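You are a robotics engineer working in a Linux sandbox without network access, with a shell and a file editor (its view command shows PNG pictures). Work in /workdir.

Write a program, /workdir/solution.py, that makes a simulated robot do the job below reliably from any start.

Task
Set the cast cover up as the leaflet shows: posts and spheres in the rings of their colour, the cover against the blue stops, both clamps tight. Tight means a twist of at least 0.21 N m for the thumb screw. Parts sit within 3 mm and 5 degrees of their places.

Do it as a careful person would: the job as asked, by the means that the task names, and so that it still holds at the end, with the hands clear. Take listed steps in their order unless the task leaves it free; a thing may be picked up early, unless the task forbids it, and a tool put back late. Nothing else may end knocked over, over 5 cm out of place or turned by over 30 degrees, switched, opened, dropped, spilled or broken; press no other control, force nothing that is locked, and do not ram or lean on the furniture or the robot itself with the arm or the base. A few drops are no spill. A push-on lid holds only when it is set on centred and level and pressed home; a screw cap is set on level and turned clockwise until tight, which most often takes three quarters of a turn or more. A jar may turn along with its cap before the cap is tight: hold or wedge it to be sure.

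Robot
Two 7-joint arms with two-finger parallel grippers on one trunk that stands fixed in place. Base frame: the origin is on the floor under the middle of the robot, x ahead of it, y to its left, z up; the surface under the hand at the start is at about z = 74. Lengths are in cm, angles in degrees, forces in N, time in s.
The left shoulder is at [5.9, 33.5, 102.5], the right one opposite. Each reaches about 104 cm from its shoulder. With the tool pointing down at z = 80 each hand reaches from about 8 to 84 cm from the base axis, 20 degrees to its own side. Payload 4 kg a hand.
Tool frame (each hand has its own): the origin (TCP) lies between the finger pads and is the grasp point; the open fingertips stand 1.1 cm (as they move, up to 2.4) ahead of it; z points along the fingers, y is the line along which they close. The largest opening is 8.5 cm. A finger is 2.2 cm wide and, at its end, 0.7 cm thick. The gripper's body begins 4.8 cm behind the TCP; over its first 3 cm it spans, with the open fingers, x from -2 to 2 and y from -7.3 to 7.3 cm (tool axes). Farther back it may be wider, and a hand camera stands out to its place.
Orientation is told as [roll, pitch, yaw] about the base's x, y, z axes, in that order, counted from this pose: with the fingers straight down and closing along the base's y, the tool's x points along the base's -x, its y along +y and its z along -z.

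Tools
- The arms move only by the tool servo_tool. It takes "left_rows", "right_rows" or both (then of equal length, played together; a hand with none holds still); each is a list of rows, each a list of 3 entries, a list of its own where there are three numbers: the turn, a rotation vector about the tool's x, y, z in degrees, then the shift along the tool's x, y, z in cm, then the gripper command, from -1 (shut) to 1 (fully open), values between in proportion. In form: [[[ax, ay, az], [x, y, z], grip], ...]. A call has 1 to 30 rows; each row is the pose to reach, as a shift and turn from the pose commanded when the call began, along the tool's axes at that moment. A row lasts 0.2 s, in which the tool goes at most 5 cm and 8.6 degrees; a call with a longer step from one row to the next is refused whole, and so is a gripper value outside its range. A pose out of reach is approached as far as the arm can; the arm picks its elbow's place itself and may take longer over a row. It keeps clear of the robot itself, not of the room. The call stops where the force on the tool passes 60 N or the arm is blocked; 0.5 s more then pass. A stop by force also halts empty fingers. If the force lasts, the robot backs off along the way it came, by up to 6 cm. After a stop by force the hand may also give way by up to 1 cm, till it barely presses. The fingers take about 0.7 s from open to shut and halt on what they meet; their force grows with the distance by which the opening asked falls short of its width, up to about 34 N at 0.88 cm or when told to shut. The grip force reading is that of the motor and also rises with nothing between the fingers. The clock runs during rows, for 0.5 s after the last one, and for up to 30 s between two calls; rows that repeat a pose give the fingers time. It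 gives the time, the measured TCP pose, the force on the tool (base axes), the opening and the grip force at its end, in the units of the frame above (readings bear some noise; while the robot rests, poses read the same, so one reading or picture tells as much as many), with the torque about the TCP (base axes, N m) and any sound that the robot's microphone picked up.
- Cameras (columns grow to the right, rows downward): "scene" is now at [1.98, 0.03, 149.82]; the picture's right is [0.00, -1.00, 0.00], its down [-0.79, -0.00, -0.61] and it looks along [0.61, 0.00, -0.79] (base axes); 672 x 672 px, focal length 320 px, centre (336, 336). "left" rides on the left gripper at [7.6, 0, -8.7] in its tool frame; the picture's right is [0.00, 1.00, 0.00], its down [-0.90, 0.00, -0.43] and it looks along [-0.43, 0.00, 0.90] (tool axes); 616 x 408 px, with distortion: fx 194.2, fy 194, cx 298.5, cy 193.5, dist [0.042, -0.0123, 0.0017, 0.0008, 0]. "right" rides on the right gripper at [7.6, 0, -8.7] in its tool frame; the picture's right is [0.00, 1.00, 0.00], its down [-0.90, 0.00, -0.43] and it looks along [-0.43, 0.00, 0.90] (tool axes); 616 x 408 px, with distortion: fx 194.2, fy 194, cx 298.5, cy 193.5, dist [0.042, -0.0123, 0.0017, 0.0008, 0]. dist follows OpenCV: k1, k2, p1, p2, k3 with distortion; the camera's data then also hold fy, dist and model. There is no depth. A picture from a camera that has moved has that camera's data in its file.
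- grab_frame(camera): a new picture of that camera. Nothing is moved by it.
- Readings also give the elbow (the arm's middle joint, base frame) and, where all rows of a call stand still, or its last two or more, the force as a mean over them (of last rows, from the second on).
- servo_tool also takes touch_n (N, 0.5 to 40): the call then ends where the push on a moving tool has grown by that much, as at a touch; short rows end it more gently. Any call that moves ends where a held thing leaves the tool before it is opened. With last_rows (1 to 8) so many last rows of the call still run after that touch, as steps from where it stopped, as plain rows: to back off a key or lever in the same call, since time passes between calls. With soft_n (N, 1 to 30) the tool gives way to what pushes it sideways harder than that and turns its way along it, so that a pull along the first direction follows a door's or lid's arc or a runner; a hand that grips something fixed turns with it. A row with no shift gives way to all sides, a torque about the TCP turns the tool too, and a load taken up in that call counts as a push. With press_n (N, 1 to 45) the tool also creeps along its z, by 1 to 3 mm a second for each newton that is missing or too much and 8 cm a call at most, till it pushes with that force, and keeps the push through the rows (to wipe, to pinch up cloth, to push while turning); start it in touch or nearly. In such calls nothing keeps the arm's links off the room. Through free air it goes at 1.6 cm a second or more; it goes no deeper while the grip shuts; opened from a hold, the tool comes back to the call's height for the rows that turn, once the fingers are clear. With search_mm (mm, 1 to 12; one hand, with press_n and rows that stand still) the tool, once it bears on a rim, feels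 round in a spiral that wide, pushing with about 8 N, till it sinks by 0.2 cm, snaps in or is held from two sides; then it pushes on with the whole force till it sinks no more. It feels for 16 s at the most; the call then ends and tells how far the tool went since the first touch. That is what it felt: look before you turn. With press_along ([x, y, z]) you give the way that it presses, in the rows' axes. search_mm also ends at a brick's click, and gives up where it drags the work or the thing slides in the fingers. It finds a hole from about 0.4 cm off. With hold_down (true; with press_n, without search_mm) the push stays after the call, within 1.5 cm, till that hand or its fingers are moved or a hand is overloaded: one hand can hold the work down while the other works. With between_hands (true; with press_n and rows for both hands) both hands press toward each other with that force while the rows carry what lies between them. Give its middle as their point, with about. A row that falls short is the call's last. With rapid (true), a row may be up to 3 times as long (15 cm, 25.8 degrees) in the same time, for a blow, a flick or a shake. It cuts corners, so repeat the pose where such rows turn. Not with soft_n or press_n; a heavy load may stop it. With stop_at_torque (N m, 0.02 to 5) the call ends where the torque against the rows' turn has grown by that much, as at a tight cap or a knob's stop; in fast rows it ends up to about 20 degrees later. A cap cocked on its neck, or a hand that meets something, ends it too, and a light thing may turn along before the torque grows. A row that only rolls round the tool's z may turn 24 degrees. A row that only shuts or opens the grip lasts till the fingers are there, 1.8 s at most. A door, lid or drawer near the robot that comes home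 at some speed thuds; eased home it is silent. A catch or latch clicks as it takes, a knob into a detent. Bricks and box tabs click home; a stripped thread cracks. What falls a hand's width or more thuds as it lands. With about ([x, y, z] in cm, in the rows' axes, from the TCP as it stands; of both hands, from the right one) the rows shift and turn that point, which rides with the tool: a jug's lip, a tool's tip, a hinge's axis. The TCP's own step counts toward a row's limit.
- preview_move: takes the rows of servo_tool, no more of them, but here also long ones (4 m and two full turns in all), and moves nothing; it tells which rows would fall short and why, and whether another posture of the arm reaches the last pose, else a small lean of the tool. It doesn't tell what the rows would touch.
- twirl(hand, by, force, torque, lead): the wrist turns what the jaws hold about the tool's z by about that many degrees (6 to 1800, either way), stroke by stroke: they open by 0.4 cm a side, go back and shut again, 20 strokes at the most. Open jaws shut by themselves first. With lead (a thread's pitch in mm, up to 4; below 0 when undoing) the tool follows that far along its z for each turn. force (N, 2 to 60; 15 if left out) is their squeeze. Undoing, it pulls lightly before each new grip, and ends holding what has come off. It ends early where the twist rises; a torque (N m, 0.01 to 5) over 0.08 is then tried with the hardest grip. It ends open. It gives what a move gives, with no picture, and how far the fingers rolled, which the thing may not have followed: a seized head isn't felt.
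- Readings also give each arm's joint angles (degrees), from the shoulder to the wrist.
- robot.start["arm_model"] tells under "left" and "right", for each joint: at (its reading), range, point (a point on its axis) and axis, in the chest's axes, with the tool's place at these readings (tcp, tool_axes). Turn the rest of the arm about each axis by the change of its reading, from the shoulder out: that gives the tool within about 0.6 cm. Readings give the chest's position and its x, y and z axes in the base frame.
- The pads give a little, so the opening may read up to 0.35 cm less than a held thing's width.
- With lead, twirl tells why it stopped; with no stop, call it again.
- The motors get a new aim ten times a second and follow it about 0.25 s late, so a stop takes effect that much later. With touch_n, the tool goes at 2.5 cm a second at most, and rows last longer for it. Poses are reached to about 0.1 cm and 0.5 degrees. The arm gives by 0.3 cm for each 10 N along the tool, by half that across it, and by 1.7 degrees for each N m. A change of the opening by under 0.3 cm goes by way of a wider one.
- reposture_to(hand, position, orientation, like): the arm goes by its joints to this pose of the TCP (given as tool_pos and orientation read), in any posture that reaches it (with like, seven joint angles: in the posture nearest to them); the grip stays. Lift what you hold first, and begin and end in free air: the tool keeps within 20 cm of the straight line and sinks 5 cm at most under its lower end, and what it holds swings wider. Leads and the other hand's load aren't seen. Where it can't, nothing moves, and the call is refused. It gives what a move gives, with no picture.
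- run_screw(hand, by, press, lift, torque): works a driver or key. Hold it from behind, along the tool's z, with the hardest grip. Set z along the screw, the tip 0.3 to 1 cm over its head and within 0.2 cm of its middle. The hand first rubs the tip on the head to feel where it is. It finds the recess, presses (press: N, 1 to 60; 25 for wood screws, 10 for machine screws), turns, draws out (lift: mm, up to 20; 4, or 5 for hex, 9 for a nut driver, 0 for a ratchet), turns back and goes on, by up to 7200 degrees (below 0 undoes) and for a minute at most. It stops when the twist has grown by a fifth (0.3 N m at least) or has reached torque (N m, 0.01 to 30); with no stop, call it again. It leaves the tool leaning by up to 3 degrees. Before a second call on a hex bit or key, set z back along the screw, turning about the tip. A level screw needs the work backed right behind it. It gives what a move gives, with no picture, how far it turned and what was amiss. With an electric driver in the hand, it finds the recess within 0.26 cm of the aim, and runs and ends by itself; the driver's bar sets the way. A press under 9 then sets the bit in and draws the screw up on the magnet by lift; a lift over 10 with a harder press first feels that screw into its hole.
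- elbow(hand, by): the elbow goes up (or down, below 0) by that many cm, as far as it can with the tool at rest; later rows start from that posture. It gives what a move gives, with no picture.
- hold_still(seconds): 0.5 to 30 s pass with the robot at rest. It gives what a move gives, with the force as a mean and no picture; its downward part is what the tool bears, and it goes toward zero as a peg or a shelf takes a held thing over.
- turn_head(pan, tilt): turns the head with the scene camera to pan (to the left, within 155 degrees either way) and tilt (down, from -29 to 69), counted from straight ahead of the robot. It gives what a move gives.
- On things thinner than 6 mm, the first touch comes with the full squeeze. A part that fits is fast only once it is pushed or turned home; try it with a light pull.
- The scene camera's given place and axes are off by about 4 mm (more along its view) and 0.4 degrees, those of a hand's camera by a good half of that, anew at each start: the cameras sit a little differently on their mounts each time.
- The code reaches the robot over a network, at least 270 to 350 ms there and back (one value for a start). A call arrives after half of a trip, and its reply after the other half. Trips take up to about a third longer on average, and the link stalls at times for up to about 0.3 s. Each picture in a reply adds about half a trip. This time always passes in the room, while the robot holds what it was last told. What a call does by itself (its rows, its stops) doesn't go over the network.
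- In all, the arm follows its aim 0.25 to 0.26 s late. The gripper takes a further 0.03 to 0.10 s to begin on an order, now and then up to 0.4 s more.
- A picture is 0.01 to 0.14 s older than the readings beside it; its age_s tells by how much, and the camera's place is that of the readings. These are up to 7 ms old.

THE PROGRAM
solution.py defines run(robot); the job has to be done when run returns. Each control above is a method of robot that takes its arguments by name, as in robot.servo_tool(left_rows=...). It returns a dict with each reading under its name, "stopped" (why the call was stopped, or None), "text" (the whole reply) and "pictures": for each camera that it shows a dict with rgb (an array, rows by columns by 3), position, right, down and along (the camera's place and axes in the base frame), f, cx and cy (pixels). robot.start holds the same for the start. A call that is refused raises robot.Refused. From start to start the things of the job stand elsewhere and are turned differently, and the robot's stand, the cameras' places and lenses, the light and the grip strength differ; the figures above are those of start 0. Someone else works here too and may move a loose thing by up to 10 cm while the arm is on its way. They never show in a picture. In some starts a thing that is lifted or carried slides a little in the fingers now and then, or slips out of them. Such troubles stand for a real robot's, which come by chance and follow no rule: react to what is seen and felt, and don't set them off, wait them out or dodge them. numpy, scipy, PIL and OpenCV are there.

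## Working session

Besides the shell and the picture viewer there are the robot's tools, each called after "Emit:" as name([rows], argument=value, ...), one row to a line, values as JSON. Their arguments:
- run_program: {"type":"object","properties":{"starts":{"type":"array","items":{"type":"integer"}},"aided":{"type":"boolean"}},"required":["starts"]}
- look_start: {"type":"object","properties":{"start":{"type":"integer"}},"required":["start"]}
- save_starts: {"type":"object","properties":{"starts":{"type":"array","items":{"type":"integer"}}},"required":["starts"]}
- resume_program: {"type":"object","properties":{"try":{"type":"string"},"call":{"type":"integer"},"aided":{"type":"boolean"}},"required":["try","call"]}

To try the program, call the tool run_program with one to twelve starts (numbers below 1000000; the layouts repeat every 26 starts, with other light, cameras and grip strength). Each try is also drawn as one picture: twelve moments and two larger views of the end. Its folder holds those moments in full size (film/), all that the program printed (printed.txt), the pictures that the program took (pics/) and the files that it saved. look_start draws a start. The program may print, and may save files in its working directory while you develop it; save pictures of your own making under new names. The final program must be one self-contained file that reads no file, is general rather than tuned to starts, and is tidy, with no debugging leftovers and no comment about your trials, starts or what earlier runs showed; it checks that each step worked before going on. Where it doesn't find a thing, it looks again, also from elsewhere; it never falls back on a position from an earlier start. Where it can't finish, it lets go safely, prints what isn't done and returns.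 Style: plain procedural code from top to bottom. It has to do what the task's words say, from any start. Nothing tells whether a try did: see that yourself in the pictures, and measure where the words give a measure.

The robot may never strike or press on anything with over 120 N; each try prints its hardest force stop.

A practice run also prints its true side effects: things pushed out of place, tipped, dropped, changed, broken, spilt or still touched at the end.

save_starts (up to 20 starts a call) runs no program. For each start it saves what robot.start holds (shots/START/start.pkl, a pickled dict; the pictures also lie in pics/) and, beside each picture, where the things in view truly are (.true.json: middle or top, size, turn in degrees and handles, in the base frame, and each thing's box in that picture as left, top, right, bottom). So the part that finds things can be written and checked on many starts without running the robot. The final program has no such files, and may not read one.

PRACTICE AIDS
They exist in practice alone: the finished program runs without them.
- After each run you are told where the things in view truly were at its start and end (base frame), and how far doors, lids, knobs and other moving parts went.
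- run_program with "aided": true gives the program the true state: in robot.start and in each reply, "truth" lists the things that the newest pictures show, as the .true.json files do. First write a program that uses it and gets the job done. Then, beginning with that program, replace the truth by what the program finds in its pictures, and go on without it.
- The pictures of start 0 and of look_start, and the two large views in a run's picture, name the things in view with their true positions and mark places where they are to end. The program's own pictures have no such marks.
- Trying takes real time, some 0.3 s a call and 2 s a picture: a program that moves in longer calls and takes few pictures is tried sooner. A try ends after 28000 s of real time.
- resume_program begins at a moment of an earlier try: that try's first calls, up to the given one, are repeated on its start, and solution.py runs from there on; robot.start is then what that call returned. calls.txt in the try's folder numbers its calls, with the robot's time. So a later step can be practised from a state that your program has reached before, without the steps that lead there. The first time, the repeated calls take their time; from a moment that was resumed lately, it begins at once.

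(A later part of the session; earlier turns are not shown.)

```bash
cd /workdir; grep -v '     \. ' runs/013_start0/log.txt | cut -c1-170 | sed -n '25,400p' | grep -v 'kept  ERR\|pick ok'
```

```text
 31   40.3   found button [  3.64 -30.54  -0.35] t180 m0.71 s0.31
 31   40.3   found screw [ 18.69 -30.68  -0.16] t86 m0.30 s0.40
 31   40.3 FIND 280s missing {}
 31   40.3 PLAN strap [-3.19  6.26  0.01] t0 left to [-2.78 43.54 -1.59]  cost 3.9 lean -10 -10 gap 0.90 0.3s
 34   77.3   unwind left
 50  122.1   lay_down ok off [0.07 0.03 0.01]
 53  124.8 PLAN strap [ 2.62 -7.02  0.01] t0 left to [13.72 47.04 -1.59]  cost 3.1 lean 0 0 gap 0.90 0.1s
 57  132.7   revise strap [ 2.62 -7.02  0.01] t0 kept   0.3s
 64  146.2   unwind left
 68  159.2 SEARCH
 68  159.2   unwind left
 70  167.1   unwind right
 99  200.3   revise cover [13.57 27.86 -1.6 ] t0 moved [-0. -0.  0.]  ERR [-0.05 -0.08  0.11] true tilt 0 9.5s
 99  200.3   revise sphere [ 19.34 -31.49  -0.19] t90 GONE   9.5s
 99  200.3   revise screw [ 18.71 -30.68  -0.16] t87 moved [ 0.01 -0.01  0.02]   9.5s
 99  200.3   found strap [-0.34 -9.54  0.01] t0 m0.63 s0.51
 99  200.3   found sphere [  3.16 -30.44  -0.77] t73 m0.44 s0.41
 99  200.3 FIND 16s missing {}
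 99  200.3 PLAN strap [-0.34 -9.54  0.01] t0 left to [13.72 47.04 -1.59]  cost 3.0 lean 0 0 gap 0.90 0.2s
103  233.2   revise strap [-0.34 -9.54  0.01] t0 kept   0.3s
114  256.0   lay_down ok off [ 0.09  0.13 -0.  ]
117  258.5   revise strap [13.66 47.16 -1.59] t0 moved [-0.06  0.11  0.  ]   0.2s
117  258.5 PLAN standoff [ 1.97 43.64 -0.3 ] t0 left to [4. 4. 0.]  cost 0.2 lean 0 0 gap 0.90 1.1s
121  266.5   revise strap [13.66 47.16 -1.59] t0 kept   0.3s
134  291.4   grip 2 tip moved [-0.06 -0.08  0.11] turned [ 1.6 -1.6  0. ] prior ERR [-0.05 -0.05  0.01] true tilt 0 fit ERR [-0.07 -0.08  0.12] true tilt 0
137  298.1   push_in ok off [ 0.02 -0.02  0.12]
141  301.0   revise standoff [4. 4. 0.] t0 kept placed ERR [-0.02 -0.04  0.06] true tilt 0 0.2s
141  301.0 PLAN standoff [-13.31  -9.03  -0.3 ] t0 right to [-0. -4.  0.]  cost 0.2 lean 0 0 gap 0.90 0.8s
159  338.0   grip 2 tip moved [-0.01 -0.04  0.05] turned [-0.2  0.8  0. ] prior ERR [-0.03 -0.    0.05] true tilt 1 fit ERR [-0.06 -0.05  0.1 ] true tilt 1
162  344.6   push_in ok off [-0.02  0.03  0.07]
166  347.5   revise standoff [-0. -4.  0.] t0 kept placed ERR [-0.02 -0.04  0.06] true tilt 0 0.2s
166  347.5 PLAN standoff [-14.93  17.03   0.91] t180 right to [-10.98 -44.57  -0.6 ]  cost 6.8 lean 40 -50 gap 0.90 6.3s
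184  393.5   lay_down ok off [ 0.05 -0.01  0.17]
187  395.9   revise standoff [-10.97 -44.36  -0.6 ] t90 moved [0.02 0.21 0.  ]  ERR [-0.09  0.11  0.05] true tilt 90 0.1s
187  395.9 PLAN standoff [-10.97 -44.36  -0.6 ] t90 right to [-4.  4.  0.]  cost 3.7 lean -30 60 gap 0.90 0.2s
193  406.8   revise standoff [-10.95 -44.47  -0.6 ] t90 moved [ 0.07 -0.12  0.  ]  ERR [-0.04 -0.01  0.05] true tilt 90 0.2s
205  428.8   grip 2 tip moved [ 0.01 -0.01  0.03] turned [0.9 0.4 0. ] prior ERR [0.01 0.   0.12] true tilt 1 fit ERR [0.   0.02 0.14] true tilt 1
209  437.1   push_in ok off [0.01 0.04 0.06]
213  440.3   revise standoff [-4.  4.  0.] t0 kept placed ERR [-0.02 -0.03  0.06] true tilt 0 0.2s
213  440.3 PLAN button [ 2.63 31.69 -0.75] t0 left to [4.  4.  2.5]  cost 4.9 lean -20 -20 gap 0.40 1.7s
217  450.1   revise button [ 2.5  31.73 -0.75] t0 moved [-0.13  0.03  0.  ]  ERR [-0.22 -0.01  0.1 ] true tilt 0 0.6s
217  450.1 PLAN button [15.3   2.31 -0.8 ] t90 right to [18.02 -6.26 -0.8 ]  cost 6.7 lean 10 10 gap 0.90 19.4s
230  497.4   lay_down ok off [-0.01  0.22  0.01]
233  499.9 PLAN button [18.02 -6.26 -0.8 ] t90 right to [-4.   4.   2.5]  cost 5.5 lean 60 -30 gap 0.90 1.4s
237  506.7   revise button [18.31 -6.09 -0.8 ] t90 moved [0.29 0.18 0.  ]  ERR [-0.01 -0.12  0.05] true tilt 90 0.5s
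249  532.0   grip 2 tip moved [-0.01  0.03  0.04] turned [-1.7 -1.2  0. ] prior ERR [-0.04 -0.12  0.1 ] true tilt 1 fit ERR [-0.07 -0.07  0.14] true tilt 1
251  537.0   push_in ok off [ 0.06 -0.01  0.05]
255  540.7   revise button [-4.   4.   2.5] t0 kept placed ERR [-0.02 -0.03  0.15] true tilt 0 0.6s
255  540.7 PLAN post [ 2.79 25.88 -0.3 ] t0 left to [-0.8  23.28  0.4 ]  cost 0.0 lean 0 0 gap 0.90 13.3s
269  584.2   grip 2 tip moved [ 0. -0. -0.] turned [ 1.4 -1.5  0. ] prior ERR [0.   0.01 0.08] true tilt 0 fit ERR [-0.08 -0.07  0.07] true tilt 0
273  592.4   push_in ok off [-0.03 -0.02  0.03]
277  595.0 PLAN button [ 2.5  31.73 -0.75] t0 left to [4.  4.  2.5]  cost 4.5 lean 0 0 gap 0.40 0.5s
292  628.2   grip 2 tip moved [0. 0. 0.] turned [-0.  0. -0.] prior ERR [0.19 0.19 0.11] true tilt 1 fit ERR [0.19 0.19 0.11] true tilt 1
296  635.6   FEEL
297  642.4   push_in ok off [ 0.11  0.24 -0.03]
301  645.1   revise button [4.  4.  2.5] t0 kept placed ERR [-0.02 -0.04  0.15] true tilt 0 0.5s
301  645.1 PLAN button NONE ['button [  3.64 -30.54  -0.35] t180']
301  645.1 SEARCH
301  645.1   unwind left
303  658.0   unwind right
332  691.5   revise button [  3.64 -30.54  -0.35] t180 GONE   10.6s
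332  691.5   revise strap [13.78 47.11 -1.59] t0 moved [ 0.11 -0.06  0.  ]   10.6s
332  691.5   found button [-18.8   21.05  -0.35] t180 m0.53 s0.29
332  691.5 FIND 7s missing {}
332  691.5 PLAN button [-18.8   21.05  -0.35] t180 left to [18.02  4.24 -0.8 ]  cost 11.0 lean -30 60 gap 0.90 8.3s
336  725.0   revise button [-18.81  20.81  -0.35] t180 moved [-0.01 -0.24  0.  ]  ERR [-0.04 -0.22  0.1 ] true tilt 180 0.4s
343  738.9   pick FAILED lean -30 gap 0.90
343  738.9 SEARCH
343  738.9   unwind left
345  745.8   unwind right
374  779.7   revise sphere [  3.16 -30.42  -0.75] t73 moved [-0.    0.    0.02]  ERR [-0.02 -0.1   0.09] true tilt 73 8.8s
374  779.7   found button [  7.93 -31.04  -0.1 ] t90 m0.54 s0.18
374  779.7 FIND 10s missing {}
374  779.7 PLAN sphere [  3.16 -30.42  -0.75] t73 right to [  5.49 -43.48  -0.8 ] SPARE cost 4.2 lean -17 -7 gap 0.40 6.7s
378  813.0   revise sphere [  3.27 -30.39  -0.79] t75 moved [ 0.13  0.06 -0.09]  ERR [ 0.12 -0.03 -0.  ] true tilt 73 0.4s
378  813.0   revise button [  7.93 -31.04  -0.1 ] t90 GONE   0.4s
378  813.0   found button [  5.5  -31.95  -0.19] t106 m0.22 s0.28
378  813.0 FIND 2s missing {}
390  840.7   lay_down ok off [ 0.18 -0.09  0.05]
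393  843.9   revise sphere [  5.68 -43.42  -0.8 ] t84 moved [0.19 0.07 0.  ]  ERR [-0.14  0.07  0.07] true tilt 83 0.1s
393  843.9 PLAN button NONE ['button [  5.5  -31.95  -0.19] t106']
393  843.9 SEARCH
393  843.9   unwind left
395  854.8   unwind right
424  889.5   revise screw [ 18.58 -30.8   -0.19] t88 moved [-0.12 -0.11 -0.02]   10.2s
424  889.5   revise button [  5.5  -31.95  -0.19] t106 GONE   10.2s
424  889.5   revise sphere [  5.74 -43.51  -0.8 ] t84 moved [ 0.06 -0.05  0.  ]  ERR [-0.08  0.02  0.07] true tilt 83 10.2s
424  889.5   found button [-18.86  21.45  -0.35] t180 m0.48 s0.23
424  889.5 FIND 6s missing {}
424  889.5 PLAN button [-18.86  21.45  -0.35] t180 left to [18.02  4.24 -0.8 ]  cost 11.0 lean -30 60 gap 0.90 6.4s
436  935.4 SEARCH
436  935.4   unwind left
438  941.4   unwind right
467  975.7   revise screw [ 18.59 -30.79  -0.18] t87 moved [ 0.01  0.01 -0.  ]   7.1s
467  975.7   found button [19.53 17.31 -0.35] t180 m0.73 s0.46
467  975.7 FIND 4s missing {}
467  975.7 PLAN button [19.53 17.31 -0.35] t180 right to [18.02 -5.16 -0.8 ]  cost 10.5 lean 60 -30 gap 0.90 7.3s
472 1003.6   revise button [19.56 17.12 -0.35] t180 moved [ 0.04 -0.19  0.  ]  ERR [-0.06 -0.12  0.1 ] true tilt 180 0.7s
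472 1003.6   revise cover [13.61 28.23 -1.6 ] t0 moved [0.04 0.37 0.  ]  ERR [-0.02  0.29  0.11] true tilt 0 0.7s
485 1031.0   lay_down ok off [-0.13  0.06  0.39]
488 1034.2   revise button [18.21 -4.94 -0.8 ] t90 moved [0.21 0.22 0.  ]  ERR [-0.    0.12  0.05] true tilt 90 0.2s
488 1034.2 PLAN button [18.21 -4.94 -0.8 ] t90 left to [-0.  -4.   2.5]  cost 5.9 lean 60 -30 gap 0.90 0.5s
499 1055.0   GO FAILED right [ -7.98 -42.    23.35] [ 43.1 136.7] [ 49.  70. -40.]
506 1069.6   grip 2 tip moved [ 0.15  0.01 -0.02] turned [-0.1 -0.6 -0. ] prior ERR [-0.12 -0.02  0.08] true tilt 1 fit ERR [ 0.02 -0.01  0.06] true tilt 1
509 1076.0   push_in ok off [ 0.08  0.01 -0.05]
513 1078.9   revise button [-0.  -4.   2.5] t0 kept placed ERR [-0.02 -0.04  0.15] true tilt 0 0.4s
513 1078.9 PLAN post [13.74 39.32 -0.3 ] t0 left to [8. 4. 0.]  cost 0.1 lean 10 10 gap 0.90 0.3s
518 1087.3   revise cover [13.57 27.85 -1.6 ] t0 moved [-0.03 -0.38  0.  ]  ERR [-0.05 -0.09  0.11] true tilt 0 0.4s
527 1103.9   grip 2 tip moved [-0.06  0.03  0.16] turned [ 1.1  1.4 -0. ] prior ERR [-0.02 -0.02 -0.07] true tilt 0 fit ERR [-0.01 -0.05  0.09] true tilt 0
531 1112.6   push_in ok off [-0.01  0.01  0.16]
535 1115.7   revise post [8. 4. 0.] t0 kept placed ERR [-0.02 -0.04  0.08] true tilt 0 0.2s
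535 1115.7 PLAN post [-0.8  28.47  0.4 ] t0 left to [-4.  8.  0.]  cost 0.0 lean 0 0 gap 0.90 0.3s
550 1140.0   grip 2 tip moved [0.09 0.07 0.08] turned [ 1.5 -1.5  0. ] prior ERR [-0.09 -0.01  0.01] true tilt 1 fit ERR [-0.08 -0.02  0.09] true tilt 1
554 1148.2   push_in ok off [0.02 0.03 0.13]
558 1150.6   revise post [-4.  8.  0.] t0 kept placed ERR [-0.02 -0.03  0.08] true tilt 0 0.2s
558 1150.6 PLAN post [-0.8  23.28  0.4 ] t0 left to [ 8. -4.  0.]  cost 0.1 lean 10 10 gap 0.90 0.3s
576 1181.8   grip 2 tip moved [-0.06  0.04  0.  ] turned [1.5 1.4 0. ] prior ERR [-0.03  0.04  0.05] true tilt 1 fit ERR [-0.01 -0.01  0.05] true tilt 1
580 1189.8   push_in ok off [ 0.02 -0.    0.04]
584 1192.8   revise post [ 8. -4.  0.] t0 kept placed ERR [-0.02 -0.04  0.08] true tilt 0 0.2s
584 1192.8 PLAN cover [13.57 27.85 -1.6 ] t0 left to [0.8  0.2  3.75]  cost 0.2 lean 0 0 gap 0.90 0.2s
595 1214.0   pick FAILED lean 0 gap 0.90
595 1214.0 SEARCH
595 1214.0   unwind left
597 1223.1   unwind right
626 1256.2   revise screw [ 18.57 -30.77  -0.16] t87 moved [-0.02  0.02  0.01]   13.3s
626 1256.2   found cover [13.47 27.85 -1.6 ] t0 m0.95 s0.61
626 1256.2 FIND 5s missing {}
626 1256.2 PLAN cover [13.47 27.85 -1.6 ] t0 left to [0.8  0.2  3.75]  cost 0.2 lean 0 0 gap 0.90 0.2s
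630 1282.1   revise cover [13.5  27.91 -1.6 ] t0 moved [0.03 0.05 0.  ]  ERR [-0.02 -0.03  0.11] true tilt 0 0.3s
641 1303.2   grip 2 tip moved [-0.01  0.04 -0.04] turned [ 0.2  0.1 -0.1] prior ERR [ 0.   -0.03  0.08] true tilt 0 fit ERR [-0.01  0.    0.04] true tilt 0
647 1313.5   slide_to_stops ok off [ 0.12 -0.01 -0.08]
651 1317.2   revise cover [0.8  0.2  3.75] t0 kept placed ERR [-0.12 -0.04  0.16] true tilt 0 0.4s
651 1317.2 PLAN pillar [  8.5  -17.18  -0.3 ] t0 right to [ -0. -12.   0.]  cost 0.0 lean 0 0 gap 0.90 0.6s
667 1347.6   grip 2 tip moved [ 0.12 -0.04  0.04] turned [-0.1  2.1 -0. ] prior ERR [ 0.03 -0.01  0.03] true tilt 0 fit ERR [ 0.06 -0.06  0.07] true tilt 0
671 1355.8   push_in ok off [-0.06 -0.04  0.05]
675 1358.2   revise pillar [ -0. -12.   0.] t0 kept placed ERR [-0.02 -0.04  0.  ] true tilt 0 0.3s
675 1358.2 PLAN pillar [-13.29 -32.97  -0.3 ] t0 right to [ 0. 12.  0.]  cost 0.1 lean -10 -10 gap 0.90 0.3s
691 1390.2   grip 2 tip moved [-0.19  0.15  0.04] turned [-2.1 -2.6 -0.1] prior ERR [-0.04  0.01  0.08] true tilt 1 fit ERR [-0.13  0.07  0.12] true tilt 1
695 1398.4   push_in ok off [ 0.08 -0.    0.11]
699 1400.8   revise pillar [ 0. 12.  0.] t0 kept placed ERR [-0.02 -0.04  0.  ] true tilt 0 0.2s
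699 1400.8 PLAN strap [-2.78 43.54 -1.59] t0 left to [ 0.  12.   4.4]  cost 2.2 lean 0 0 gap 0.90 0.1s
716 1433.7   grip 2 tip moved [ 0.   -0.04 -0.13] turned [-0.6 -0.3  0.2] prior ERR [0.01 0.03 0.1 ] true tilt 0 fit ERR [ 0.02 -0.    0.01] true tilt 0
719 1439.9   push_in ok off [ 0.08  0.01 -0.09]
723 1443.0   revise strap [ 0.  12.   4.4] t0 kept placed ERR [-0.02 -0.04  0.05] true tilt 0 0.3s
723 1443.0 PLAN strap [13.78 47.11 -1.59] t0 left to [ -0.  -12.    4.4]  cost 1.2 lean 0 0 gap 0.90 0.1s
740 1477.8   grip 2 tip moved [-0.01  0.03 -0.02] turned [ 0.7 -0.1  0. ] prior ERR [-0.03  0.07  0.03] true tilt 180 fit ERR [-0.04  0.09  0.05] true tilt 180
743 1484.1   push_in ok off [0.09 0.03 0.05]
747 1487.0   revise strap [ -0.  -12.    4.4] t0 kept placed ERR [-0.12 -0.04  0.05] true tilt 180 0.3s
747 1487.0 PLAN screw [ 24.78 -33.13  -0.24] t82 right to [0.  8.  5.6]  cost 3.6 lean -26 60 gap 0.40 1.1s
752 1500.1   revise screw [ 24.78 -33.13  -0.24] t82 kept   0.4s
752 1500.1   revise screw [ 18.57 -30.77  -0.16] t87 kept   0.4s
762 1522.2   grip 2 tip moved [-0.12 -0.03 -0.  ] turned [-0.9  0.5 -0. ] prior  fit 
766 1531.5   push_in ok off [-0.07  0.02 -0.27]
768 1535.4   push_screw_in ok off [0.01 0.07 0.69]
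772 1537.9   revise screw [0.   8.   6.29] t0 kept placed  0.3s
772 1537.9 PLAN screw [ 18.57 -30.77  -0.16] t87 right to [ -8.09 -45.08  -0.23]  cost 4.2 lean -3 -9 gap 0.40 0.9s
776 1545.3   revise screw [ 18.64 -30.74  -0.19] t86 moved [ 0.07  0.03 -0.04]   0.2s
787 1568.4   lay_down ok off [ 0.36  0.21 -0.06]
790 1570.8   revise screw [ -7.6  -44.84  -0.23] t82 moved [0.47 0.26 0.  ]   0.1s
790 1570.8 PLAN screw [ -7.6  -44.84  -0.23] t82 right to [-0.  -8.   5.6]  cost 1.6 lean 26 -60 gap 0.90 0.2s
794 1575.7   revise screw [ -7.6  -44.84  -0.23] t82 kept   0.3s
805 1596.7   grip 2 tip moved [-0.08 -0.11  0.01] turned [-1.6  0.3 -0. ] prior  fit 
808 1603.3   push_in ok off [-0.03  0.02 -0.29]
810 1607.7   push_screw_in ok off [0.01 0.02 0.73]
814 1610.9   revise screw [-0.   -8.    6.32] t0 kept placed  0.2s
814 1610.9 TIGHTEN screw [0.   8.   6.29] t0
824 1806.5   twirled {'by': 1800, 'lead': 1.25, 'torque': 0.3} ('right', 'the twist at the wrist rose to the torque asked for')
827 1809.8   revise screw [-0.03  7.97  5.65] t0 moved [-0.02 -0.03 -0.25] placed  0.2s
827 1809.8   tight True screw [-0.03  7.97  5.65] t0
827 1809.8 TIGHTEN screw [-0.   -8.    6.32] t0
836 2003.6   twirled {'by': 1800, 'lead': 1.25, 'torque': 0.3} ('right', 'the twist at the wrist rose to the torque asked for')
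839 2006.2   revise screw [ 0.   -7.97  5.51] t0 moved [ 0.    0.02 -0.39] placed  0.2s
839 2006.2   tight True screw [ 0.   -7.97  5.51] t0
839 2006.2 PLAN sphere [  5.74 -43.51  -0.8 ] t84 right to [  8. -12.   0.]  cost 2.6 lean 27 -60 gap 0.90 0.1s
841 2012.3   unwind right
852 2043.4   unwind right
857 2063.2 SEARCH
857 2063.2   unwind right
859 2074.0   unwind left
888 2109.0   found sphere [  5.86 -31.24   0.04] t95 m0.73 s0.44
888 2109.0 FIND 2s missing {}
888 2109.0 PLAN sphere [ -6.61 -33.71   0.4 ] t0 right to [ -8. -12.   0.]  cost 0.0 lean 0 0 gap 0.90 0.1s
892 2121.9   revise sphere [ -6.38 -33.75   0.47] t3 moved [ 0.12 -0.02  0.06]  ERR [ 0.08 -0.07  0.13] true tilt 0 0.2s
904 2142.9   grip 2 tip moved [-0.3  -0.02 -0.01] turned [ 0.   3.9 -0. ] prior ERR [ 0.07 -0.03  0.14] true tilt 4 fit ERR [-0.   -0.05  0.12] true tilt 4
908 2151.2   push_in ok off [0.01 0.01 0.05]
912 2153.7   revise sphere [ -8. -12.   0.] t0 kept placed ERR [-0.02 -0.04  0.06] true tilt 0 0.2s
912 2153.7 PLAN sphere [-14.55 -17.51  -0.3 ] t0 right to [  8. -12.   0.]  cost 0.1 lean -10 -10 gap 0.90 0.6s
927 2178.3   grip 2 tip moved [-0.08  0.04  0.16] turned [ 1.7  1.6 -0. ] prior ERR [ 0.   -0.01 -0.12] true tilt 3 fit ERR [ 0.02 -0.06  0.04] true tilt 3
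931 2186.2   push_in ok off [ 0.03  0.03 -0.  ]
935 2189.9   revise sphere [  8. -12.   0.] t0 kept placed ERR [-0.02 -0.05  0.06] true tilt 0 0.4s
935 2189.9 PLAN sphere [ -4.32 -15.39  -0.3 ] t0 right to [-8. 12.  0.]  cost 0.0 lean 0 0 gap 0.90 0.9s
952 2222.3   grip 2 tip moved [ 0.08 -0.01  0.24] turned [ 0.1 -0.9  0. ] prior ERR [-0.12 -0.02 -0.15] true tilt 1 fit ERR [-0.09 -0.03  0.09] true tilt 1
956 2230.2   push_in ok off [0.02 0.02 0.03]
960 2233.3   revise sphere [-8. 12.  0.] t0 kept placed ERR [-0.02 -0.04  0.06] true tilt 0 0.2s
960 2233.3 PLAN sphere [  5.86 -31.24   0.04] t95 right to [ -5.47 -42.    -0.8 ] SPARE cost 7.8 lean -33 -27 gap 0.40 3.6s
965 2244.5   revise sphere [  5.84 -31.25   0.06] t96 moved [-0.02 -0.01  0.01]  ERR [-0.03 -0.    0.03] true tilt 96 0.2s
976 2268.3   lay_down ok off [ 0.01 -0.   -0.02]
979 2270.9   revise sphere [ -5.33 -42.05  -0.8 ] t84 moved [ 0.13 -0.06  0.  ]  ERR [ 0.03 -0.08  0.07] true tilt 83 0.1s
979 2270.9 PLAN sphere [ -5.33 -42.05  -0.8 ] t84 right to [ 8. 12.  0.]  cost 1.4 lean -44 40 gap 0.90 0.1s
997 2304.2   grip 2 tip moved [ 0.   -0.04 -0.08] turned [-0.3  0.1  0. ] prior ERR [-0.01 -0.02  0.08] true tilt 0 fit ERR [-0.01 -0.04 -0.  ] true tilt 0
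1001 2312.1   push_in ok off [ 0.03 -0.01 -0.02]
1005 2315.1   revise sphere [ 8. 12.  0.] t0 kept placed ERR [-0.02 -0.05  0.06] true tilt 0 0.2s
1005 2315.1 SEARCH
1005 2315.1   unwind right
1007 2321.9   unwind left
1036 2356.3 FIND 0s missing {}
1038 2371.5   final cover [0.8  0.2  3.75] t0 True 
1038 2371.5   final strap [ 0.  12.   4.4] t0 True 
1038 2371.5   final strap [ -0.  -12.    4.4] t0 True 
1038 2371.5   final screw [-0.03  7.97  5.65] t0 True True
1038 2371.5   final screw [ 0.   -7.97  5.51] t0 True True
1038 2371.5 END real 2939 s None
```

```bash
cd /workdir; grep -v '     \. ' runs/013_start1/log.txt | cut -c1-170 | sed -n '25,400p' | grep -v 'kept  ERR\|pick ok'
```

```text
 31   42.2   found button [ 7.94 20.3  -0.81] t90 m0.78 s0.35
 31   42.2   found button [-8.87 18.73 -0.75] t0 m0.72 s0.36
 31   42.2 FIND 249s missing {}
 31   42.2 PLAN standoff [-16.66  25.75  -0.3 ] t0 left to [-4.  4.  0.]  cost 0.8 lean -20 -20 gap 0.90 1.0s
 47  101.8   grip 2 tip moved [ 0.02  0.01 -0.05] turned [ 1.5 -1.4 -0. ] prior ERR [0.   0.02 0.08] true tilt 0 fit ERR [0.07 0.07 0.04] true tilt 0
 51  110.5   push_in ok off [ 0.1   0.15 -0.01]
 55  113.5   revise standoff [-4.  4.  0.] t0 kept placed ERR [-0.01 -0.07  0.01] true tilt 0 0.3s
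 55  113.5 PLAN standoff [-16.5   9.7  -0.3] t0 left to [4. 4. 0.]  cost 0.4 lean -10 -10 gap 0.90 0.7s
 71  142.4   grip 2 tip moved [ 0.03  0.01 -0.02] turned [ 1.6 -1.5  0. ] prior ERR [-0.03  0.03  0.05] true tilt 1 fit ERR [0.05 0.09 0.04] true tilt 1
 75  151.0   push_in ok off [0.08 0.11 0.02]
 79  153.6   revise standoff [4. 4. 0.] t0 kept placed ERR [-0.01 -0.08  0.01] true tilt 0 0.3s
 79  153.6 PLAN standoff [-14.01  -4.36  -0.3 ] t0 right to [-0. -4.  0.]  cost 0.2 lean 0 0 gap 0.90 0.8s
 94  183.6   grip 2 tip moved [ 0.05 -0.06  0.04] turned [0.2 0.8 0. ] prior ERR [-0.02  0.03 -0.03] true tilt 0 fit ERR [-0.   -0.03  0.01] true tilt 0
 98  192.1   push_in ok off [-0.06 -0.02  0.03]
102  195.0   revise standoff [-0. -4.  0.] t0 kept placed ERR [-0.02 -0.07  0.01] true tilt 0 0.2s
102  195.0 PLAN button [-8.87 18.73 -0.75] t0 left to [-4.   4.   2.5]  cost 1.3 lean -10 -10 gap 0.90 0.9s
117  226.8   grip 2 tip moved [-0.22 -0.02 -0.08] turned [-0.   2.3  0. ] prior ERR [ 0.   -0.02 -0.01] true tilt 1 fit ERR [-0.17 -0.03 -0.09] true tilt 1
120  233.1   FEEL
121  239.0   push_in ok off [-0.15 -0.02 -0.1 ]
125  241.8   revise button [-4.   4.   2.5] t0 kept placed ERR [-0.01 -0.07  0.11] true tilt 0 0.7s
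125  241.8 PLAN button [ 1.23 39.74 -0.75] t0 left to [4.  4.  2.5]  cost 0.9 lean 0 0 gap 0.90 0.9s
140  269.9   grip 2 tip moved [ 0.07  0.07 -0.05] turned [ 0.4 -0.5  0. ] prior ERR [-0.07 -0.02 -0.03] true tilt 1 fit ERR [-0.01  0.05 -0.09] true tilt 1
144  278.1   push_in ok off [ 0.05  0.05 -0.11]
148  280.9   revise button [4.  4.  2.5] t0 kept placed ERR [-0.01  0.02  0.11] true tilt 0 0.5s
148  280.9 PLAN button [ 7.94 20.3  -0.81] t90 left to [18.01  1.77 -0.8 ]  cost 5.7 lean 0 0 gap 0.90 2.6s
162  310.8   lay_down ok off [-0.02  0.08 -0.02]
165  313.4 PLAN button [18.01  1.77 -0.8 ] t90 right to [-0.  -4.   2.5]  cost 5.3 lean 60 -30 gap 0.90 0.3s
180  342.2   grip 2 tip moved [-0.09  0.01 -0.02] turned [ 0.1  6.7 -0. ] prior ERR [ 0.02 -0.01  0.18] true tilt 0 fit ERR [0.05 0.   0.15] true tilt 0
184  350.2   push_in ok off [-0.03  0.03  0.38]
188  353.4   revise button [-0.  -4.   2.5] t0 kept placed ERR [-0.02 -0.07  0.11] true tilt 0 0.6s
188  353.4 PLAN post [15.29 15.2  -0.3 ] t0 left to [8. 4. 0.]  cost 0.0 lean 0 0 gap 0.90 0.6s
203  382.6   grip 2 tip moved [0.09 0.1  0.09] turned [ 1.7 -1.8 -0.1] prior ERR [-0.03 -0.01 -0.03] true tilt 0 fit ERR [-0.04 -0.01  0.06] true tilt 0
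207  391.1   push_in ok off [0.01 0.07 0.11]
211  393.7   revise post [8. 4. 0.] t0 kept placed ERR [-0.01 -0.08  0.03] true tilt 0 0.1s
211  393.7 PLAN post [ 3.13 27.9  -0.6 ] t90 left to [ 8. -4.  0.]  cost 3.6 lean -30 60 gap 0.90 0.6s
225  420.9   grip 2 tip moved [-0.01 -0.07  0.13] turned [-0.7  0.1 -0. ] prior ERR [0.06 0.09 0.02] true tilt 1 fit ERR [0.05 0.06 0.14] true tilt 1
227  426.7   push_in ok off [0.04 0.05 0.14]
231  430.5   revise post [ 8. -4.  0.] t0 kept placed ERR [-0.02 -0.08  0.03] true tilt 0 0.2s
231  430.5 PLAN post [ 8.53 30.73 -0.61] t90 left to [ 9.51 22.25 -0.6 ]  cost 4.7 lean 0 0 gap 0.90 2.5s
235  440.6   revise cover [19.03 35.5  -1.6 ] t0 moved [-0.01  0.05  0.  ]  ERR [0.01 0.03 0.06] true tilt 0 0.5s
243  461.7   lay_down ok off [-0.06  0.09  0.02]
246  464.2 PLAN post [ 9.51 22.25 -0.6 ] t90 left to [-4.  8.  0.]  cost 2.8 lean 30 -60 gap 0.90 0.6s
263  498.5   grip 2 tip moved [ 0.1  -0.01  0.06] turned [-0.8 -0.5  0. ] prior ERR [ 0.04  0.06 -0.03] true tilt 0 fit ERR [0.12 0.09 0.04] true tilt 0
267  506.9   push_in ok off [0.09 0.05 0.06]
271  509.9   revise post [-4.  8.  0.] t0 kept placed ERR [-0.01 -0.07  0.03] true tilt 0 0.2s
271  509.9 PLAN cover [19.03 35.5  -1.6 ] t0 left to [0.8  0.2  3.75]  cost 0.2 lean 0 0 gap 0.90 0.3s
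287  545.8   grip 2 tip moved [ 0.06 -0.05  0.09] turned [-0.4  0.1  0.2] prior ERR [-0.04  0.01 -0.05] true tilt 0 fit ERR [ 0.03 -0.03  0.04] true tilt 0
294  558.1   slide_to_stops ok off [0.12 0.04 0.03]
298  560.9   revise cover [0.92 0.24 3.75] t0 moved [0.12 0.04 0.  ] placed ERR [ 0.01 -0.04  0.11] true tilt 0 0.8s
298  560.9 PLAN pillar [-14.2  -12.04  -0.3 ] t0 right to [ -0.01 -12.     0.  ]  cost 0.0 lean 0 0 gap 0.90 0.9s
314  594.2   grip 2 tip moved [ 0.28 -0.04  0.11] turned [ 0.4  2.6 -0. ] prior ERR [-0.   -0.01  0.04] true tilt 1 fit ERR [ 0.17 -0.04  0.15] true tilt 1
318  603.0   push_in ok off [0.01 0.07 0.17]
322  605.9   revise pillar [ -0.01 -12.     0.  ] t0 kept placed ERR [-0.02 -0.07 -0.04] true tilt 0 0.2s
322  605.9 PLAN pillar [ -7.29 -40.75  -0.3 ] t0 right to [ 0.01 12.    0.  ]  cost 0.1 lean 10 10 gap 0.90 0.2s
326  613.9   revise pillar [ -7.17 -40.62  -0.3 ] t0 moved [0.12 0.13 0.  ]  ERR [ 0.02  0.11 -0.04] true tilt 0 0.2s
340  642.5   grip 2 tip moved [ 0.04 -0.02  0.  ] turned [-1.2  0.6  0.1] prior ERR [0.02 0.05 0.03] true tilt 0 fit ERR [ 0.03 -0.02  0.03] true tilt 0
344  651.2   push_in ok off [ 0.01 -0.03  0.02]
348  654.4   revise pillar [ 0.01 12.    0.  ] t0 kept placed ERR [-0.01 -0.07 -0.04] true tilt 0 0.2s
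348  654.4 PLAN strap [  1.74 -14.46   0.01] t0 right to [ -0.01 -12.     4.4 ]  cost 0.8 lean 0 0 gap 0.90 0.5s
352  660.9   revise strap [  1.74 -14.46   0.01] t0 kept   0.5s
352  660.9   revise screw [ 14.94 -11.67  -0.25] t82 kept   0.5s
352  660.9   revise screw [ -3.89 -17.45  -0.24] t82 kept   0.5s
364  683.5   grip 2 tip moved [ 0.05  0.1  -0.21] turned [ 1.7  0.4 -0.5] prior  fit 
367  691.0   push_in ok off [ 0.05  0.13 -0.04]
371  694.0   revise strap [ -0.01 -12.     4.4 ] t0 kept placed  0.6s
371  694.0 PLAN strap NONE ['strap [ 20.1  -38.13  -1.61] t3']
371  694.0 SEARCH
371  694.0   unwind right
373  702.1   unwind left
402  737.2   revise strap [ 20.12 -38.18  -1.59] t0 moved [0.   0.01 0.03]  ERR [-0.12  0.01  0.02] true tilt 0 6.8s
402  737.2 FIND 0s missing {}
402  737.2 PLAN strap NONE ['strap [ 20.12 -38.18  -1.59] t0']
402  737.2 SEARCH
402  737.2   unwind left
404  753.5   unwind right
433  788.9 FIND 0s missing {}
433  788.9 PLAN strap NONE ['strap [ 20.12 -38.18  -1.59] t0']
433  788.9 SEARCH
433  788.9   unwind left
435  803.5   unwind right
464  838.7 FIND 0s missing {}
464  838.7 PLAN strap NONE ['strap [ 20.12 -38.18  -1.59] t0']
464  838.7 SEARCH
464  838.7   unwind left
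466  854.7   unwind right
495  890.3 FIND 0s missing {}
495  890.3 PLAN strap NONE ['strap [ 20.12 -38.18  -1.59] t0']
495  890.3 SEARCH
495  890.3   unwind left
497  905.5   unwind right
526  943.9 FIND 0s missing {}
526  943.9 PLAN strap NONE ['strap [ 20.12 -38.18  -1.59] t0']
526  943.9 SEARCH
526  943.9   unwind left
528  959.8   unwind right
557  995.6 FIND 0s missing {}
557  995.6 PLAN strap NONE ['strap [ 20.12 -38.18  -1.59] t0']
557  995.6 SEARCH
557  995.6   unwind left
559 1011.6   unwind right
588 1047.2 FIND 0s missing {}
588 1047.2 PLAN strap NONE ['strap [ 20.12 -38.18  -1.59] t0']
588 1047.2 SEARCH
588 1047.2   unwind left
590 1063.1   unwind right
619 1099.0 FIND 0s missing {}
619 1099.0 PLAN strap NONE ['strap [ 20.12 -38.18  -1.59] t0']
619 1099.0 SEARCH
619 1099.0   unwind left
621 1115.0   unwind right
650 1150.0 FIND 0s missing {}
650 1150.0 PLAN strap NONE ['strap [ 20.12 -38.18  -1.59] t0']
650 1150.0 SEARCH
650 1150.0   unwind left
652 1167.0   unwind right
681 1202.6 FIND 0s missing {}
681 1202.6 PLAN strap NONE ['strap [ 20.12 -38.18  -1.59] t0']
681 1202.6 SEARCH
681 1202.6   unwind left
683 1218.0   unwind right
712 1253.2 FIND 0s missing {}
712 1253.2 PLAN strap NONE ['strap [ 20.12 -38.18  -1.59] t0']
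712 1253.2 SEARCH
712 1253.2   unwind left
714 1269.5   unwind right
743 1305.3 FIND 0s missing {}
743 1305.3 PLAN strap NONE ['strap [ 20.12 -38.18  -1.59] t0']
743 1305.3 SEARCH
743 1305.3   unwind left
745 1323.5   unwind right
774 1360.4 FIND 0s missing {}
776 1375.5   final strap [ 20.12 -38.18  -1.59] t0 False 
776 1375.5   final sphere [-14.01 -22.03  -0.3 ] t0 False 
776 1375.5   final sphere [  1.14 -46.11  -0.3 ] t0 False 
776 1375.5   final sphere [-15.69 -32.5   -0.3 ] t0 False 
776 1375.5   final sphere [ -1.44 -28.5    0.4 ] t0 False 
776 1375.5   final screw [ 14.94 -11.67  -0.25] t82 False 
776 1375.5   final screw [ -3.89 -17.45  -0.24] t82 False 
776 1375.5   final cover [0.92 0.24 3.75] t0 True 
776 1375.5   final strap [ -0.01 -12.     4.4 ] t0 True 
776 1375.5 END real 2023 s strap
```

```bash
cd /workdir; grep -v '     \. ' runs/013_start8/log.txt | cut -c1-170 | sed -n '1,400p' | grep -v 'kept  ERR\|pick ok\|  unwind\|push_in ok\|kept placed\|grip 2' | head -130
```

```text
 31   41.3   found leaflet [23.04  6.8  -1.6 ] t0 m0.89 s0.42
 31   41.3   found post rack [-6.   28.49 -1.6 ] t0 m0.86 s0.63
 31   41.3   found sphere rack [ -2.93 -31.06  -1.6 ] t0 m0.93 s0.64
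 31   41.3   found strap rest [ 10.98 -28.54  -1.6 ] t0 m0.96 s0.61
 31   41.3   found cover [11.79 27.67 -1.6 ] t0 m0.92 s0.59
 31   41.3   found strap [ 10.58 -19.22  -1.59] t0 m0.81 s0.66
 31   41.3   found strap [ 4.43 -7.56  0.01] t0 m0.79 s0.63
 31   41.3   found pillar [ 11.98 -39.49  -0.3 ] t0 m0.84 s0.71
 31   41.3   found pillar [ 17.08 -47.44  -0.3 ] t0 m0.85 s0.75
 31   41.3   found post [-13.26  11.14  -0.3 ] t0 m0.77 s0.58
 31   41.3   found post [-0.8  28.49  0.4 ] t0 m0.84 s0.55
 31   41.3   found post [ 6.49 41.93 -0.3 ] t0 m0.79 s0.55
 31   41.3   found standoff [15.68 -5.05 -0.61] t90 m0.91 s0.58
 31   41.3   found standoff [17.31 10.18 -0.3 ] t0 m0.87 s0.57
 31   41.3   found standoff [-11.38  42.82  -0.3 ] t0 m0.86 s0.62
 31   41.3   found sphere [-12.66 -32.69  -0.3 ] t0 m0.80 s0.58
 31   41.3   found sphere [  0.04 -36.09   0.4 ] t0 m0.57 s0.51
 31   41.3   found sphere [-16.29  -7.28  -0.3 ] t0 m0.34 s0.42
 31   41.3   found sphere [ -0.33 -30.89   0.4 ] t0 m0.35 s0.43
 31   41.3   found screw [ 25.45 -22.08  -0.23] t81 m0.60 s0.41
 31   41.3   found screw [-0.33 -8.03  4.93] t3 m0.30 s0.29
 31   41.3   found button [-12.37  19.15  -0.75] t0 m0.69 s0.38
 31   41.3   found button [15.75 36.84 -0.75] t0 m0.68 s0.36
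 31   41.3   found button [-16.57  30.41  -0.35] t180 m0.45 s0.37
 31   41.3 FIND 264s missing {}
 31   41.3 PLAN screw [-0.33 -8.03  4.93] t3 right to [  8.18 -34.54   5.75]  cost 0.3 lean 10 10 gap 0.90 0.7s
 35   77.8   revise screw [-0.33 -8.03  4.93] t3 kept   0.6s
 35   77.8   revise strap [ 4.43 -7.56  0.01] t0 kept   0.6s
 53  119.5   push_screw_in FAILED off [0.24 0.07 2.52]
 61  130.9   FEEL
 65  150.3   push_screw_in FAILED off [0.03 0.07 1.88]
 73  162.0   FEEL
 77  181.2   push_screw_in ok off [ 0.04 -0.18 -0.02]
 81  183.8   revise screw [  8.18 -34.54   5.73] t0 GONE   0.2s
 81  183.8 SEARCH
112  230.0   revise cover [11.8  27.67 -1.6 ] t0 moved [0.01 0.   0.  ]  ERR [0.   0.01 0.11] true tilt 0 9.9s
112  230.0   found screw [  7.97 -27.93   0.68] t102 m0.71 s0.24
112  230.0 FIND 9s missing {}
112  230.0 PLAN strap [ 4.43 -7.56  0.01] t0 right to [  3.7  -46.44  -1.59]  cost 3.4 lean 10 10 gap 0.90 0.3s
116  258.1   revise strap [ 4.43 -7.56  0.01] t0 kept   0.2s
127  281.4   lay_down ok off [-0.02  0.05  0.01]
130  284.0   revise strap [  3.7  -46.44  -1.59] t0 kept   0.1s
130  284.0 PLAN standoff [17.31 10.18 -0.3 ] t0 left to [4. 4. 0.]  cost 0.9 lean 20 20 gap 0.90 0.7s
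153  323.9 PLAN standoff [-11.38  42.82  -0.3 ] t0 left to [-4.  4.  0.]  cost 0.2 lean 0 0 gap 0.90 0.6s
174  359.9 PLAN standoff [15.68 -5.05 -0.61] t90 right to [-11.   -50.83  -0.6 ]  cost 6.4 lean -40 -40 gap 0.90 3.3s
188  397.9   lay_down ok off [-0.05 -0.1   0.03]
191  400.6   revise standoff [-10.88 -50.96  -0.6 ] t90 moved [ 0.12 -0.13  0.  ]  ERR [ 0.02 -0.13  0.06] true tilt 90 0.1s
191  400.6 PLAN standoff [-10.88 -50.96  -0.6 ] t90 right to [-0. -4.  0.]  cost 3.3 lean -30 60 gap 0.90 0.3s
215  445.9 PLAN button [-12.37  19.15  -0.75] t0 left to [-4.   4.   2.5]  cost 0.9 lean 0 0 gap 0.90 0.7s
237  482.8 PLAN button [15.75 36.84 -0.75] t0 left to [4.  4.  2.5]  cost 1.7 lean 20 20 gap 0.90 0.6s
241  492.2   revise button [15.71 36.71 -0.75] t0 moved [-0.04 -0.13  0.  ]  ERR [ 0.02 -0.15  0.11] true tilt 0 0.6s
259  521.8 PLAN button NONE ['button [-16.57  30.41  -0.35] t180']
259  521.8 SEARCH
290  568.2   revise screw [  7.87 -27.85   0.46] t82 moved [-0.14  0.06 -0.51]   7.9s
290  568.2 FIND 0s missing {}
290  568.2 PLAN button NONE ['button [-16.57  30.41  -0.35] t180']
290  568.2 SEARCH
321  625.0   revise screw [  7.88 -27.84   0.47] t82 moved [0.02 0.01 0.01]   11.9s
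321  625.0 FIND 0s missing {}
321  625.0 PLAN button NONE ['button [-16.57  30.41  -0.35] t180']
321  625.0 SEARCH
352  688.0   revise screw [  7.86 -27.86   0.47] t82 moved [-0.03 -0.03  0.  ]   11.8s
352  688.0 FIND 0s missing {}
352  688.0 PLAN button NONE ['button [-16.57  30.41  -0.35] t180']
352  688.0 SEARCH
383  749.4 FIND 0s missing {}
383  749.4 PLAN button NONE ['button [-16.57  30.41  -0.35] t180']
383  749.4 SEARCH
414  806.9   revise screw [  7.85 -27.86   0.47] t82 moved [-0.02  0.   -0.01]   11.6s
414  806.9 FIND 0s missing {}
414  806.9 PLAN button NONE ['button [-16.57  30.41  -0.35] t180']
414  806.9 SEARCH
445  866.5   revise strap [  3.68 -46.41  -1.59] t0 moved [-0.01  0.05  0.  ]   10.6s
445  866.5 FIND 0s missing {}
445  866.5 PLAN button NONE ['button [-16.57  30.41  -0.35] t180']
445  866.5 SEARCH
476  925.6 FIND 0s missing {}
476  925.6 PLAN button NONE ['button [-16.57  30.41  -0.35] t180']
476  925.6 SEARCH
507  986.3   revise screw [  7.88 -27.8    0.46] t82 moved [ 0.05  0.06 -0.01]   9.9s
507  986.3 FIND 0s missing {}
507  986.3 PLAN button NONE ['button [-16.57  30.41  -0.35] t180']
507  986.3 SEARCH
538 1042.9   revise screw [  7.86 -27.85   0.46] t82 moved [-0.03 -0.05  0.01]   11.7s
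538 1042.9 FIND 0s missing {}
538 1042.9 PLAN button NONE ['button [-16.57  30.41  -0.35] t180']
538 1042.9 SEARCH
569 1103.0 FIND 0s missing {}
569 1103.0 PLAN button NONE ['button [-16.57  30.41  -0.35] t180']
569 1103.0 SEARCH
600 1163.8 FIND 0s missing {}
600 1163.8 PLAN button NONE ['button [-16.57  30.41  -0.35] t180']
600 1163.8 SEARCH
631 1224.7 FIND 0s missing {}
631 1224.7 PLAN button NONE ['button [-16.57  30.41  -0.35] t180']
631 1224.7 SEARCH
662 1283.4 FIND 0s missing {}
664 1301.3   final cover [11.8  27.67 -1.6 ] t0 False 
664 1301.3   final strap [ 10.58 -19.22  -1.59] t0 False 
664 1301.3   final pillar [ 11.98 -39.49  -0.3 ] t0 False 
664 1301.3   final pillar [ 17.08 -47.44  -0.3 ] t0 False 
664 1301.3   final post [-13.26  11.14  -0.3 ] t0 False 
664 1301.3   final post [-0.8  28.49  0.4 ] t0 False 
664 1301.3   final post [ 6.49 41.93 -0.3 ] t0 False 
664 1301.3   final sphere [-12.66 -32.69  -0.3 ] t0 False 
664 1301.3   final sphere [  0.04 -36.09   0.4 ] t0 False 
664 1301.3   final sphere [-16.29  -7.28  -0.3 ] t0 False 
664 1301.3   final sphere [ -0.33 -30.89   0.4 ] t0 False 
664 1301.3   final screw [ 25.45 -22.08  -0.23] t81 False 
664 1301.3   final button [-16.57  30.41  -0.35] t180 False 
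664 1301.3   final screw [  7.86 -27.85   0.46] t82 False 
664 1301.3   final strap [  3.68 -46.41  -1.59] t0 False 
664 1301.3 END real 1923 s button
```

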